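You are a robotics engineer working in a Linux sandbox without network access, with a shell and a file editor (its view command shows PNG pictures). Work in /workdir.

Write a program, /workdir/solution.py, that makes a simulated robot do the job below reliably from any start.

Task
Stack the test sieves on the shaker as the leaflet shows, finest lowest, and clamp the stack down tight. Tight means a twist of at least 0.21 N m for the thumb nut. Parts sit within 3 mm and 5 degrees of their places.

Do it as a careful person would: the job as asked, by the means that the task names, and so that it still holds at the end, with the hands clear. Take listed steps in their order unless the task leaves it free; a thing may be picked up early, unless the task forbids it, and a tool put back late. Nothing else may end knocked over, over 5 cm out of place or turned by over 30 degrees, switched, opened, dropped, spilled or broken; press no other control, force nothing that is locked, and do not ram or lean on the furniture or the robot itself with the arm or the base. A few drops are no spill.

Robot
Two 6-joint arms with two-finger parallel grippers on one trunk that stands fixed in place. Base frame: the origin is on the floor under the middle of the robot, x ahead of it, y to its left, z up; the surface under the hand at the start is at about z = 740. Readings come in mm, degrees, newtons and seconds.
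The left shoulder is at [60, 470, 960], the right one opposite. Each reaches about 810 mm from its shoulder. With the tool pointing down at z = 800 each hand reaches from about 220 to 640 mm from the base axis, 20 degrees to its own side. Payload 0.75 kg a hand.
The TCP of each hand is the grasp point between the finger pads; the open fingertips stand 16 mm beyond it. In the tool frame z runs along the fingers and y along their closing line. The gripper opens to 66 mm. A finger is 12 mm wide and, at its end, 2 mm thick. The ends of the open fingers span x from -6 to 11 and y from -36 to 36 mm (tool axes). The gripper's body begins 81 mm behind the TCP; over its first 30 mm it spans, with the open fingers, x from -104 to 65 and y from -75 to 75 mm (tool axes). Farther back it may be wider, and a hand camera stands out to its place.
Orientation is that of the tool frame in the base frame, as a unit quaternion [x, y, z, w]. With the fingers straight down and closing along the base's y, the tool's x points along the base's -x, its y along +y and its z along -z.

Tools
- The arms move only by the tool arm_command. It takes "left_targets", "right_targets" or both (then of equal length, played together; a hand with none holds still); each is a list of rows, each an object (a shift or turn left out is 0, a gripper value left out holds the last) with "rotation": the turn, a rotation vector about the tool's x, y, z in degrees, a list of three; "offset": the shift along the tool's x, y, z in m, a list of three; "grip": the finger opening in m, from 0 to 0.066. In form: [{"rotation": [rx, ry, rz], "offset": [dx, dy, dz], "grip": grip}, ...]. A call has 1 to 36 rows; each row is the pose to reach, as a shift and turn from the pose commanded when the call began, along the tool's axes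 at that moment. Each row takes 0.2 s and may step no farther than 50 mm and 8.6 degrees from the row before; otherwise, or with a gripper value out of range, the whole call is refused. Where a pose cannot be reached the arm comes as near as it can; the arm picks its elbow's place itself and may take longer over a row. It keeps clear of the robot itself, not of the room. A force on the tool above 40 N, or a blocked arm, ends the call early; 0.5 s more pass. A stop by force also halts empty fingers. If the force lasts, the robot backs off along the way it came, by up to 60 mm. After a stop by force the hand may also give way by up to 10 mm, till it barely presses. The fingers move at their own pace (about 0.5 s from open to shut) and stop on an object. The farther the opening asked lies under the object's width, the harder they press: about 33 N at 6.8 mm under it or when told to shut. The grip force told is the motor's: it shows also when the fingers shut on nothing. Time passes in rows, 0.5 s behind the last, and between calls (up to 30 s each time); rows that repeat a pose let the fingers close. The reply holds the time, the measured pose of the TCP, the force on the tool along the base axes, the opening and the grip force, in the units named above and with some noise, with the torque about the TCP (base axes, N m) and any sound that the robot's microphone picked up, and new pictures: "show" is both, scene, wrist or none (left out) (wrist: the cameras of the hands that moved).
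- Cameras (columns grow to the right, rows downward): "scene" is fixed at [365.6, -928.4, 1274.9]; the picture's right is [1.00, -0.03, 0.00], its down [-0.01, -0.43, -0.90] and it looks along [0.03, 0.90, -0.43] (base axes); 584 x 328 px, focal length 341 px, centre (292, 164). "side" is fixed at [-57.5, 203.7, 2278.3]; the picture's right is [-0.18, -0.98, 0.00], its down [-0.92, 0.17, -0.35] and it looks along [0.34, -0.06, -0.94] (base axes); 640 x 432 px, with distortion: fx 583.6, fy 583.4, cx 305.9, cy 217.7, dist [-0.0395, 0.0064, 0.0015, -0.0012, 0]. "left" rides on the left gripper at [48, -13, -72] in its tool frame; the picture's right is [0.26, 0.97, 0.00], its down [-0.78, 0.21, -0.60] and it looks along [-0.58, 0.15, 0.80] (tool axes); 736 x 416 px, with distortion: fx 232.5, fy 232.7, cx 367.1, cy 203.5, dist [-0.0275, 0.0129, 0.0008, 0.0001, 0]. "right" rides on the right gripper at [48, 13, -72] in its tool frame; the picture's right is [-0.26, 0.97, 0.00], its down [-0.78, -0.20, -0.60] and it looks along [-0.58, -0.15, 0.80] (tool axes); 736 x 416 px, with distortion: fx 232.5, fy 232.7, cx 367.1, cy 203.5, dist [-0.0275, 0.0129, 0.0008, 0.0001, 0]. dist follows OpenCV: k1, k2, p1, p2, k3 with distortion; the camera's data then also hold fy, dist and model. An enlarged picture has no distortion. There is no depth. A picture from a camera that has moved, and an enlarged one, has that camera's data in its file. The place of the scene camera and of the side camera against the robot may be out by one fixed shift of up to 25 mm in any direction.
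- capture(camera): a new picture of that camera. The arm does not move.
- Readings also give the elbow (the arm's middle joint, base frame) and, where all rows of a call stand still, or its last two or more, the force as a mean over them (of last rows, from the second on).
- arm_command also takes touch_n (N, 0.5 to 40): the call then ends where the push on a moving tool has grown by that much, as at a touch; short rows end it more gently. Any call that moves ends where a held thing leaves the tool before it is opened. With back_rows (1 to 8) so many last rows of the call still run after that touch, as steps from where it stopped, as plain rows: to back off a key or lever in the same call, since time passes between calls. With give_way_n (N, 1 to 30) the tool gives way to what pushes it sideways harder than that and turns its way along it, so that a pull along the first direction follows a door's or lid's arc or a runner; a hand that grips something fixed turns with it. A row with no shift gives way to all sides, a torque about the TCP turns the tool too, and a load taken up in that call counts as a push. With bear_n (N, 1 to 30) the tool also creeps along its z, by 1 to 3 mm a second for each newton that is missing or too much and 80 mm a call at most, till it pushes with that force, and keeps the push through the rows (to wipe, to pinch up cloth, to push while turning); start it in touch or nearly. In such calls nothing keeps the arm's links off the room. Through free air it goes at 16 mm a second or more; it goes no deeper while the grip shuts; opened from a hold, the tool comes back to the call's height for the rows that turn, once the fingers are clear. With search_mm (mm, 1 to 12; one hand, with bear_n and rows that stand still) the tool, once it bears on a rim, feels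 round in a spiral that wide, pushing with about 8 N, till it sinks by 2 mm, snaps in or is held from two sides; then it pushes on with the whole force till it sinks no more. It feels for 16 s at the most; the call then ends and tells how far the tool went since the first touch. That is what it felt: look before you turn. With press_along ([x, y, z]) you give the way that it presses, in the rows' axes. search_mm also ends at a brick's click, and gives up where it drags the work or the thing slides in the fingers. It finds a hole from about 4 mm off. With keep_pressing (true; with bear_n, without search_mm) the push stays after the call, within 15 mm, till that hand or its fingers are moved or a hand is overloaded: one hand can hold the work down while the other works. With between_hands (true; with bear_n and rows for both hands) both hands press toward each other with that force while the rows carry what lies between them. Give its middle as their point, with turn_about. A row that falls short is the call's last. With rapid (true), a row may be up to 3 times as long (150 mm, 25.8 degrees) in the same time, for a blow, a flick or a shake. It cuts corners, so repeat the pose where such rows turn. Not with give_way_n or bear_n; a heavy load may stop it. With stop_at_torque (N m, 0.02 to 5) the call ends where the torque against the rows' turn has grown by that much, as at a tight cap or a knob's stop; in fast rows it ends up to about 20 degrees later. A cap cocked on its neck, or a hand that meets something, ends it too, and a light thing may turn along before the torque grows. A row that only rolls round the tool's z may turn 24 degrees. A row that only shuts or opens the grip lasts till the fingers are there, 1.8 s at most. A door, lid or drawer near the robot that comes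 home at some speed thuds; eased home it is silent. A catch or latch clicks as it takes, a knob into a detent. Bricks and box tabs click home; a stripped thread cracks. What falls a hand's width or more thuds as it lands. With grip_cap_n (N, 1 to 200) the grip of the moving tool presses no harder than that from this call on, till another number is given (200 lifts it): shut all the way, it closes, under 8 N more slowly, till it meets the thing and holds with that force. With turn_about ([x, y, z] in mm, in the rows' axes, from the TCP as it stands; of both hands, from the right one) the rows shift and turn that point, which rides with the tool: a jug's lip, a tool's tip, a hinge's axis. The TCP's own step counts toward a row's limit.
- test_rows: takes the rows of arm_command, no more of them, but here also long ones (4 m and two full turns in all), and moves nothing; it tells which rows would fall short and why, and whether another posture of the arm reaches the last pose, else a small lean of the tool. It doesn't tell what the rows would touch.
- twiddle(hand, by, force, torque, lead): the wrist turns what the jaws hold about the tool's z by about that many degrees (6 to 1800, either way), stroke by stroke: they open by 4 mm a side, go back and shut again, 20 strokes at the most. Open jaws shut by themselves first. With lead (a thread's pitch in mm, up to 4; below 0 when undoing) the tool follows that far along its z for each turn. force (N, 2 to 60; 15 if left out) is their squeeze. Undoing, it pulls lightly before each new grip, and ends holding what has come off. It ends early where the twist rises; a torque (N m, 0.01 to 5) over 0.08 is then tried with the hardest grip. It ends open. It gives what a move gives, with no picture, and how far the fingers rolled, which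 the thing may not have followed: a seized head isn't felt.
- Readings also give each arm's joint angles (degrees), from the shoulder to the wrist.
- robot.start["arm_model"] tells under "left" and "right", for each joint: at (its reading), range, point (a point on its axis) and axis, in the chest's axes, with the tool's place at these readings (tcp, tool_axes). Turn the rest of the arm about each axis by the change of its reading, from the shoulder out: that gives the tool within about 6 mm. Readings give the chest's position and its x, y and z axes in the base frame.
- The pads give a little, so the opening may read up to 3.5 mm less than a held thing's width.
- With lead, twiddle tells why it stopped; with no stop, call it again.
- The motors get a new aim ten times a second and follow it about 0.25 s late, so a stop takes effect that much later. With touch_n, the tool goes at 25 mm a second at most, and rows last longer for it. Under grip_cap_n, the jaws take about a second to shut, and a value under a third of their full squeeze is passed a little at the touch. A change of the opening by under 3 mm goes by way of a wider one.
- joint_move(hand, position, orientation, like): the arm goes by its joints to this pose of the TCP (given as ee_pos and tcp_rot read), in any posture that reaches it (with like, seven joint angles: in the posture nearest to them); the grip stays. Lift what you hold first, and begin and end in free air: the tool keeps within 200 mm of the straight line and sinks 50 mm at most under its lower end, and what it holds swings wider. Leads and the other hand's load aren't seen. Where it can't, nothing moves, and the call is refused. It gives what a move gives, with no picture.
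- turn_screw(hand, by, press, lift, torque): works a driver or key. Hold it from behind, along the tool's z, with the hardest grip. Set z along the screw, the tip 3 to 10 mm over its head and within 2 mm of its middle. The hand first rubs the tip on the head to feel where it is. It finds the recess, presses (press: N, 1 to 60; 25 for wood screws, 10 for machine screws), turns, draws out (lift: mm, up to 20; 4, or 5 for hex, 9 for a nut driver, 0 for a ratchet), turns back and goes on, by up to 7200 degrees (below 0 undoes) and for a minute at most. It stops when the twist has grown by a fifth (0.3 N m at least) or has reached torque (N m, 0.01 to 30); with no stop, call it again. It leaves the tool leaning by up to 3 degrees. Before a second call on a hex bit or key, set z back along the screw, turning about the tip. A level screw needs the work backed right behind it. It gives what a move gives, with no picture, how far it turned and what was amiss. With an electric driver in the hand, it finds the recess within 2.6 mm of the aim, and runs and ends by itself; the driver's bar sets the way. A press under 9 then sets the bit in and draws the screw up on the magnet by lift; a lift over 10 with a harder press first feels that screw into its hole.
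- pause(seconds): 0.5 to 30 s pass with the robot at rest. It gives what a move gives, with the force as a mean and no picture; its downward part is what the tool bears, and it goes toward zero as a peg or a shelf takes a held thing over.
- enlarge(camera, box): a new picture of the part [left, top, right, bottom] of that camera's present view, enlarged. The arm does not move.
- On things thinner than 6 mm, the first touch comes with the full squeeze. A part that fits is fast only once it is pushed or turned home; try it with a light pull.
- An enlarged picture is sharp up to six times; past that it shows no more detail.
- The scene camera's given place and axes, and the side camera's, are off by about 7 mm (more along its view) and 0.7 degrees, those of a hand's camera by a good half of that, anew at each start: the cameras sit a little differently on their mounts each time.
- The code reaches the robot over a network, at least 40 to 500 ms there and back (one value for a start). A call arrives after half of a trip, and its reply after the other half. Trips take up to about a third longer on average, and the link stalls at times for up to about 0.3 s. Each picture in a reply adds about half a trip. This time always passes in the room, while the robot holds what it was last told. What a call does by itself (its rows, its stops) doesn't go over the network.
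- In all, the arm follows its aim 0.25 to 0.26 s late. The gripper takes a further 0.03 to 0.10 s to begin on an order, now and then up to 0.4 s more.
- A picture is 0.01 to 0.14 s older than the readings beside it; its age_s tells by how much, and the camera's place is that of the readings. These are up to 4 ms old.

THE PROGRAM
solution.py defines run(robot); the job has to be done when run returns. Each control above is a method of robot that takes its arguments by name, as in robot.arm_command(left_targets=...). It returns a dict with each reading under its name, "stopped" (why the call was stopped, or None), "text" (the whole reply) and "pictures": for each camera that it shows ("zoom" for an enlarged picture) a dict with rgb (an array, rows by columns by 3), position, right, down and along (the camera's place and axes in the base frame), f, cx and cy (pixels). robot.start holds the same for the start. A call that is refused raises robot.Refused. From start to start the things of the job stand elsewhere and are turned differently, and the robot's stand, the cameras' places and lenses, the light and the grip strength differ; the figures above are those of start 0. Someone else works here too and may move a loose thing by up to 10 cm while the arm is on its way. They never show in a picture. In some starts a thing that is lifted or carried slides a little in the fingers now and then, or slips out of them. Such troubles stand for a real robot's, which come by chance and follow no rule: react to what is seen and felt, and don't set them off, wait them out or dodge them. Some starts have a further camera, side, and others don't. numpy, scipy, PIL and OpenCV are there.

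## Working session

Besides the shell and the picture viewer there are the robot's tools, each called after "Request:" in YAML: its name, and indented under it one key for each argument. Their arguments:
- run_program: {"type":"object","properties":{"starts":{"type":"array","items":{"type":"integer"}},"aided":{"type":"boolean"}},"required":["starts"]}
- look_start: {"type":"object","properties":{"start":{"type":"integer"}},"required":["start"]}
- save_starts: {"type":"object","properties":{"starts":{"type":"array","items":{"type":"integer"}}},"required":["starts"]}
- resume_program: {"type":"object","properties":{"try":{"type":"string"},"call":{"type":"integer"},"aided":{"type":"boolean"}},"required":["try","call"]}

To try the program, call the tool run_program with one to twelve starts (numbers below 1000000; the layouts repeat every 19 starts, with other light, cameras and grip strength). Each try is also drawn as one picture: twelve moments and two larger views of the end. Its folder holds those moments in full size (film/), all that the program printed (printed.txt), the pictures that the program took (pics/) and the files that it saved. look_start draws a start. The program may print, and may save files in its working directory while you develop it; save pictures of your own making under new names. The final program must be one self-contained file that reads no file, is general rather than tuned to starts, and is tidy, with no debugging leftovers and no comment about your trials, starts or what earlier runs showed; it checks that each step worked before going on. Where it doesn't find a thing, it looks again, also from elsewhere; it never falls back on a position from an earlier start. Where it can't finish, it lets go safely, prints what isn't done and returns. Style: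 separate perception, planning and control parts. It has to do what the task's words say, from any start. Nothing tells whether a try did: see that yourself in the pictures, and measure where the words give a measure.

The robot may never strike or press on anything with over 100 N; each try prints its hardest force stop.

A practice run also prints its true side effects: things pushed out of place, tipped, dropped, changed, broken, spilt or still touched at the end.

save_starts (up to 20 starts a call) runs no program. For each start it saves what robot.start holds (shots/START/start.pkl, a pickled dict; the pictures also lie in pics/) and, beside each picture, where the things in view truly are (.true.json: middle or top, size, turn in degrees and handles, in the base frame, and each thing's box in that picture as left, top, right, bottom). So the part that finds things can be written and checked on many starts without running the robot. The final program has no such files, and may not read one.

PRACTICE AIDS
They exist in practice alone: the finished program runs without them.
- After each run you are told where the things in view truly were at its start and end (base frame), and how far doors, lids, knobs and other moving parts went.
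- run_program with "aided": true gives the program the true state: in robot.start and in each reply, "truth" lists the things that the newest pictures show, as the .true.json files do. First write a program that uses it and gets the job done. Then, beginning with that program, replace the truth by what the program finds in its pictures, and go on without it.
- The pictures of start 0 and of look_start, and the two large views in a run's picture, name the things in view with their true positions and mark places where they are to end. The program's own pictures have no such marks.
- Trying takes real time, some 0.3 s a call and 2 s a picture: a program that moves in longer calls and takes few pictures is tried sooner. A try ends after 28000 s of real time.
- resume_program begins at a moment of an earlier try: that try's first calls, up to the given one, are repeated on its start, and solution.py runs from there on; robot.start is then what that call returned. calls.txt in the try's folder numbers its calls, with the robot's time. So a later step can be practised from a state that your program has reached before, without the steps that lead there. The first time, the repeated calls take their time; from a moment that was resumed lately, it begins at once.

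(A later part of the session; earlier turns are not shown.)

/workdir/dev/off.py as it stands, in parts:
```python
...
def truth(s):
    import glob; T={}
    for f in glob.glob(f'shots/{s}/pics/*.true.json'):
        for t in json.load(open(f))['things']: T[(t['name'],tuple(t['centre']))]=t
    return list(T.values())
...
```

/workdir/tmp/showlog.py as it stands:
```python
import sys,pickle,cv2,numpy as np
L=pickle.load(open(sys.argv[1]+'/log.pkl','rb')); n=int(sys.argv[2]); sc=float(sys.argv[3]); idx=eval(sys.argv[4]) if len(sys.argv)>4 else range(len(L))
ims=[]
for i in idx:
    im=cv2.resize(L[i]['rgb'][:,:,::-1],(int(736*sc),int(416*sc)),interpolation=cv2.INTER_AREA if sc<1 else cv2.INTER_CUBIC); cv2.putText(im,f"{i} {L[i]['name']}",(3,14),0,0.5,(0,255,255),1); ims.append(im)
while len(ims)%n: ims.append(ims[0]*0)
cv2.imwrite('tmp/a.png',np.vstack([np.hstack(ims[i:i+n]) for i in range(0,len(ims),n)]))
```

View /workdir/start0/pics/000_scene.png

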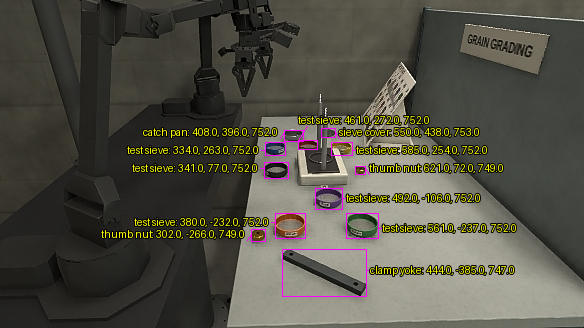

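View /workdir/start0/pics/000_left.png

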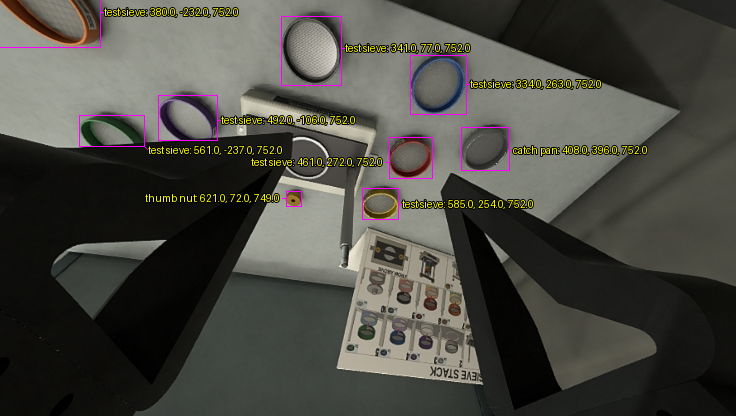

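```bash
cd /workdir; cat > tmp/q.py <<'E'
import pickle,json,glob,numpy as np,sys
sys.path.insert(0,'dev'); from off import truth
s=pickle.load(open('shots/0/start.pkl','rb'))
print({k:v for k,v in s.items() if k not in('pictures','text','arm_model')})
print({k:v for k,v in s['pictures']['left'].items() if k!='rgb'})
print(s['arm_model']['left'])
for t in truth(0)[:14]: print({k:v for k,v in t.items() if k!='box'})
E
python tmp/q.py | cut -c1-1100; cat tmp/g5.py | head -40
```

```text
{'stopped': None, 'time': 0.0, 'left_ee_pos': [317.5, 156.4, 1064.7], 'left_tcp_rot': [0.001, 1.0, 0.008, -0.006], 'left_wrist_force': [0.1, 0.3, 0.7], 'left_ft_torque': [0.02, 0.03, -0.02], 'left_gripper_width': 66.0, 'left_grasp_force': 0.1, 'left_joint angles': [50.6, 10.0, 0.0, 76.3, 0.0, 94.9, 50.4], 'left_elbow': [132.4, 382.7, 1242.3], 'right_ee_pos': [276.2, -83.2, 1064.3], 'right_tcp_rot': [-0.003, 1.0, -0.009, -0.004], 'right_wrist_force': [-0.8, -0.1, 0.0], 'right_ft_torque': [0.06, -0.01, -0.02], 'right_gripper_width': 66.2, 'right_grasp_force': 0.0, 'right_joint angles': [60.8, 17.9, 0.0, 65.0, -0.1, 98.2, 60.5], 'right_elbow': [133.3, -341.3, 1226.6], 'chest position': [0.0, 0.1, 960.0], 'chest axes': [[1.0, 0.0004, 0.0], [-0.0004, 1.0, 0.0], [0.0, 0.0, 1.0]]}
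{'position': array([ 269.8,  142.8, 1137.9]), 'right': array([-0.25,  0.97,  0.02]), 'down': array([0.78, 0.19, 0.59]), 'along': array([ 0.57,  0.16, -0.81]), 'f': 232.5, 'cx': 367.1, 'cy': 203.5, 'fy': 232.7, 'dist': array([-0.03,  0.01,  0.  ,  0.  ,  0.  ]), 'model': 'radial', 'age_s': 0.05}
{'at': [50.62, 10.02, 0.0, 76.34, 0.02, 94.87, 50.45], 'range': [[-175.0, 175.0], [-104.0, 70.0], [0.0, 0.0], [2.0, 178.0], [-175.0, 175.0], [-105.0, 126.0], [-175.0, 175.0]], 'point': [[60.0, 470.0, -48.0], [60.0, 470.0, 0.0], [60.0, 470.0, 0.0], [130.3, 384.3, 285.1], [257.0, 230.1, 297.8], [320.3, 152.9, 304.2], [318.8, 154.6, 199.4]], 'axis': [[0.0, 0.0, -1.0], [0.7729, 0.6345, 0.0], [0.0, 0.0, 0.0], [0.7729, 0.6345, 0.0], [-0.6332, 0.7714, -0.0636], [0.773, 0.6345, -0.0003], [0.0138, -0.0163, 0.9998]], 'slides': [False, False, False, False, False, False, False], 'tcp': [317.6, 156.2, 104.5], 'tool_axes': [[-0.9999, 0.0021, 0.0131], [0.0023, 0.9999, 0.0163], [-0.013, 0.0163, -0.9998]]}
{'name': 'catch pan', 'centre': [408.0, 396.0, 752.0], 'size': [77.0, 77.0, 24.0], 'yaw': 129.0, 'tilt': 0, 'foot_top_z': [740.0, 764.0]}
{'name': 'test sieve', 'centre': [492.0, -106.0, 752.0], 'size': [77.0, 77.0, 24.0], 'yaw': -23.0, 'tilt': 0, 'foot_top_z': [740.0, 764.0]}
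{'name': 'test sieve', 'centre': [334.0, 263.0, 752.0], 'size': [77.0, 77.0, 24.0], 'yaw': -137.0, 'tilt': 0, 'foot_top_z': [740.0, 764.0]}
{'name': 'test sieve', 'centre': [561.0, -237.0, 752.0], 'size': [77.0, 77.0, 24.0], 'yaw': 145.0, 'tilt': 0, 'foot_top_z': [740.0, 764.0]}
{'name': 'test sieve', 'centre': [585.0, 254.0, 752.0], 'size': [77.0, 77.0, 24.0], 'yaw': -15.0, 'tilt': 0, 'foot_top_z': [740.0, 764.0]}
{'name': 'test sieve', 'centre': [380.0, -232.0, 752.0], 'size': [77.0, 77.0, 24.0], 'yaw': 4.0, 'tilt': 0, 'foot_top_z': [740.0, 764.0]}
{'name': 'test sieve', 'centre': [461.0, 272.0, 752.0], 'size': [77.0, 77.0, 24.0], 'yaw': -30.0, 'tilt': 0, 'foot_top_z': [740.0, 764.0]}
{'name': 'test sieve', 'centre': [341.0, 77.0, 752.0], 'size': [77.0, 77.0, 24.0], 'yaw': -62.0, 'tilt': 0, 'foot_top_z': [740.0, 764.0]}
{'name': 'sieve cover', 'centre': [550.0, 438.0, 753.0], 'size': [77.0, 77.0, 27.0], 'yaw': 21.0, 'tilt': 0, 'foot_top_z': [740.0, 767.0]}
{'name': 'clamp yoke', 'centre': [444.0, -385.0, 747.0], 'size': [190.0, 24.0, 14.0], 'yaw': 144.0, 'tilt': 0, 'foot_top_z': [740.0, 754.0]}
{'name': 'thumb nut', 'centre': [621.0, 72.0, 749.0], 'size': [32.0, 32.0, 18.0], 'yaw': -150.0, 'tilt': 0, 'foot_top_z': [740.0, 758.0]}
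{'name': 'thumb nut', 'centre': [302.0, -266.0, 749.0], 'size': [32.0, 32.0, 18.0], 'yaw': -118.0, 'tilt': 0, 'foot_top_z': [740.0, 758.0]}
import sys; sys.path.insert(0,'dev')
from off import *
L=pickle.load(open('runs/006_start0/log.pkl','rb'))
def tool(r,h):
    T=np.eye(4); T[:3,:3]=Rot.from_quat(r[h+'_tcp_rot']).as_matrix(); T[:3,3]=r[h+'_ee_pos']; return T
S=[pickle.load(open(f'shots/{s}/start.pkl','rb')) for s in range(19)]
X={}
for h in('left','right'):
    Xs=[inv(tool(d,h))@V(d['pictures'][h]).T for d in S]; X[h]=np.eye(4); X[h][:3,:3]=Rot.from_matrix([x[:3,:3] for x in Xs]).mean().as_matrix(); X[h][:3,3]=np.mean([x[:3,3] for x in Xs],0)
    print(h,X[h].round(4).tolist(),np.std([x[:3,3] for x in Xs],0),[d[h+'_gripper_width'] for d in S][:8])
# manual points, right camera
P={7:(66,(847,209),(877,265),(1325,86),(1328,159)),9:(40,(933,603),(959,662),(1222,529),(1230,595)),11:(16,(1015,998),(1037,1060),(1130,968),(1144,1031))}
def res(x):
    o=[]
    for k,(i,(w,*u)) in enumerate(P.items()):
        v=V(L[i]); pts=[(x[0],-w/2-x[2],x[3]),(x[1],-w/2-x[2],x[3]),(x[0],w/2+x[2],x[3]),(x[1],w/2+x[2],x[3])]
        o.append(v.proj(ap(inv(X['right'])@se3([0,x[4],0,*x[5:8]]),np.array(pts)))-(np.array(u)-[736,416*k]))
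    return np.r_[np.ravel(o),x[5:8]]
r=least_squares(res,[6,-6,0,16,0,0,0,0]); print(r.x,abs(r.fun).max())
def finger(d,w):
    xn,xf,y0,th,on,oy,fx,fy=d; o=[]
    for s in(-1,1):
        y=s*(w/2+y0); a=np.array([xn,y,16]); b=np.array([xf,y,16]); c=a+[0,s*th,0]
        o+=[seg(a+[-1,0,0],b+[1,0,0],8),seg(c+np.array([on,s*oy,-1])*1.5,c+np.array([on,s*oy,-1])*38,16),seg(b+np.array([fx,s*fy,-1])*1.5,b+np.array([fx,s*fy,-1])*42,16)]
    return np.vstack([a[0] for a in o]),np.vstack([a[1] for a in o])
G=[[(V(L[i]),'left',(66,40,16)[i//2]) for i in range(6)],[(V(L[i+6]),'right',(66,40,16)[i//2]) for i in range(6)]]
def fun(x):
    o=[]
    for k,g in enumerate(G):
        for v,h,w in g:
            Pp,Tn=finger(x[:8],w); T=inv(X[h]@se3(x[8+6*k:14+6*k])); o.append((v,ap(T,Pp),Tn@T[:3,:3].T,np.ones(len(Pp),bool)))
    return o

d0=np.array([5.5,-4.4,-.09,1.0,.3,.4,-.3,0.02])
def multi(d,n):
    best=[]
    for z in(-8,-4,0,4,8):
        best.append(fit(np.r_[d,[0,0,z,0,0,0]],fun,[8,6,4,3,2,1.5,1,1],prior=[1e-3]*8+[2,2,6,.3,.3,.3],x0=np.r_[d,np.zeros(6)]))
    return max(best,key=lambda b:b[1])
x=np.r_[13.229,3.313,-0.087,2.025,0.192,0.444,-0.363,0.1,-1.46,-2.78,0.53,0.43,0.6,0.12,-1.63,-3.7,6.9,0.44,-0.3,0.24]
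```

View /workdir/tmp/m_side0.png

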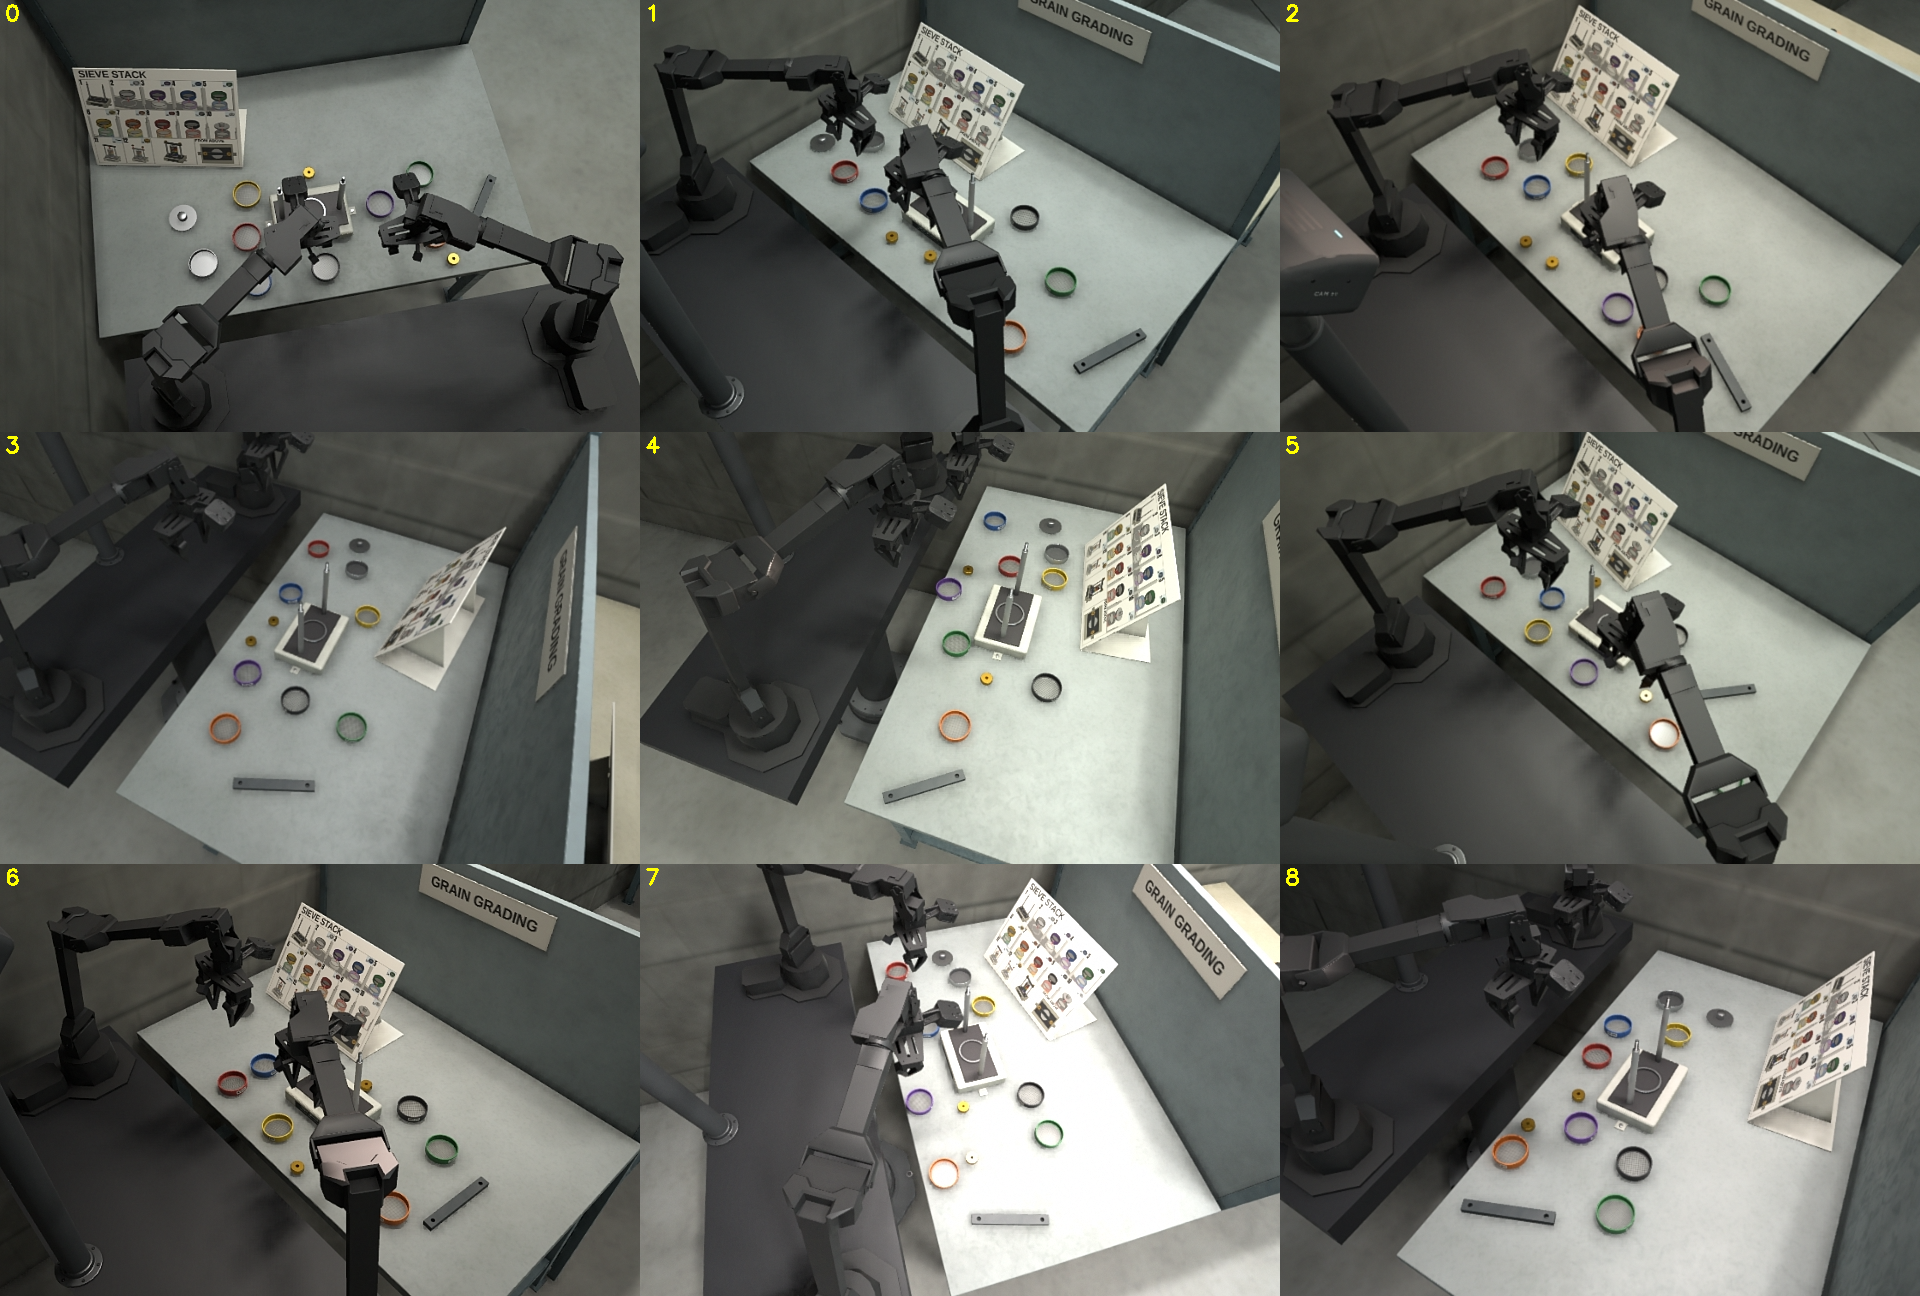

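```bash
cd /workdir; cat > tmp/q.py <<'E'
import pickle,json,glob,numpy as np,sys
sys.path.insert(0,'dev'); from off import truth
S=pickle.load(open('tmp/shakers.pkl','rb'))
for s in range(19):
    T=truth(s); L=[t for t in T if t['name'] not in('catch pan','test sieve','sieve cover','clamp yoke','thumb nut')]
    P=np.array([t['centre'] for t in T if t not in L]); sh=np.array(S[s])
    d=np.linalg.norm(P[:,None,:2]-P[None,:,:2],axis=2)+np.eye(len(P))*999
    print(s,sh.round(0),[(t['name'][:8],t['centre'],t['size'],t['yaw']) for t in L],len(P),'x',P[:,0].min(),P[:,0].max(),'y',P[:,1].min(),P[:,1].max(),'left xmax',P[P[:,1]>sh[1]+100,0].max(),'z',T[0]['foot_top_z'][0],'dmin',d.min().round())
s=pickle.load(open('shots/0/start.pkl','rb')); np.set_printoptions(precision=7); print(s['pictures']['left']['position'],s['pictures']['left']['right'],s['pictures']['left']['dist'])
E
python tmp/q.py | cut -c1-300; python tmp/showlog.py runs/004_start0 3 0.9 "[1,2,11,3,13,21,26,28,30]"
```

```text
0 [490.  90.  -2.  -0.] [] 12 x 302.0 621.0 y -385.0 438.0 left xmax 585.0 z 740.0 dmin 85.0
1 [489.  39.  -4.   0.] [] 12 x 331.0 639.0 y -491.0 537.0 left xmax 589.0 z 740.0 dmin 119.0
2 [498. 176.   3.   0.] [] 12 x 307.0 589.0 y -275.0 681.0 left xmax 589.0 z 740.0 dmin 95.0
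3 [490.  40.  -5.   0.] [] 12 x 331.0 698.0 y -385.0 505.0 left xmax 607.0 z 740.0 dmin 100.0
4 [490.  39.  -4.   0.] [] 12 x 291.0 636.0 y -469.0 486.0 left xmax 586.0 z 740.0 dmin 100.0
5 [490. 138.  -3.   0.] [] 12 x 341.0 604.0 y -337.0 613.0 left xmax 604.0 z 740.0 dmin 111.0
6 [490.  39.  -4.   0.] [] 12 x 291.0 629.0 y -358.0 516.0 left xmax 578.0 z 740.0 dmin 107.0
7 [489.  87.  -2.   0.] [] 12 x 304.0 622.0 y -384.0 531.0 left xmax 586.0 z 740.0 dmin 84.0
8 [490.  41.  -5.   0.] [] 12 x 308.0 584.0 y -382.0 401.0 left xmax 561.0 z 740.0 dmin 81.0
9 [490.  89.  -4.  -0.] [] 12 x 311.0 630.0 y -415.0 568.0 left xmax 535.0 z 740.0 dmin 88.0
10 [590. 140.  -2.   0.] [] 12 x 409.0 703.0 y -386.0 580.0 left xmax 644.0 z 740.0 dmin 75.0
11 [490.  39.  -4.   0.] [] 12 x 316.0 644.0 y -447.0 436.0 left xmax 567.0 z 740.0 dmin 99.0
12 [489.  39.  -2.  -0.] [] 12 x 322.0 666.0 y -448.0 504.0 left xmax 485.0 z 740.0 dmin 100.0
13 [539.  39.  -3.   0.] [] 12 x 354.0 720.0 y -442.0 455.0 left xmax 626.0 z 740.0 dmin 104.0
14 [539. 188.  -3.  -0.] [] 12 x 368.0 678.0 y -265.0 640.0 left xmax 602.0 z 740.0 dmin 112.0
15 [540.  91.  -4.   0.] [] 12 x 351.0 666.0 y -302.0 520.0 left xmax 666.0 z 740.0 dmin 127.0
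16 [489.  38.  -2.  -0.] [] 12 x 328.0 654.0 y -366.0 466.0 left xmax 543.0 z 740.0 dmin 60.0
17 [540.  88.  -3.  -0.] [] 12 x 429.0 667.0 y -353.0 577.0 left xmax 628.0 z 740.0 dmin 99.0
18 [540.  41.  -3.   0.] [] 12 x 362.0 638.0 y -403.0 487.0 left xmax 629.0 z 740.0 dmin 68.0
[ 269.8  142.8 1137.9] [-0.2527  0.9674  0.0196] [-0.0275  0.0129  0.0008  0.0001  0.    ]
```

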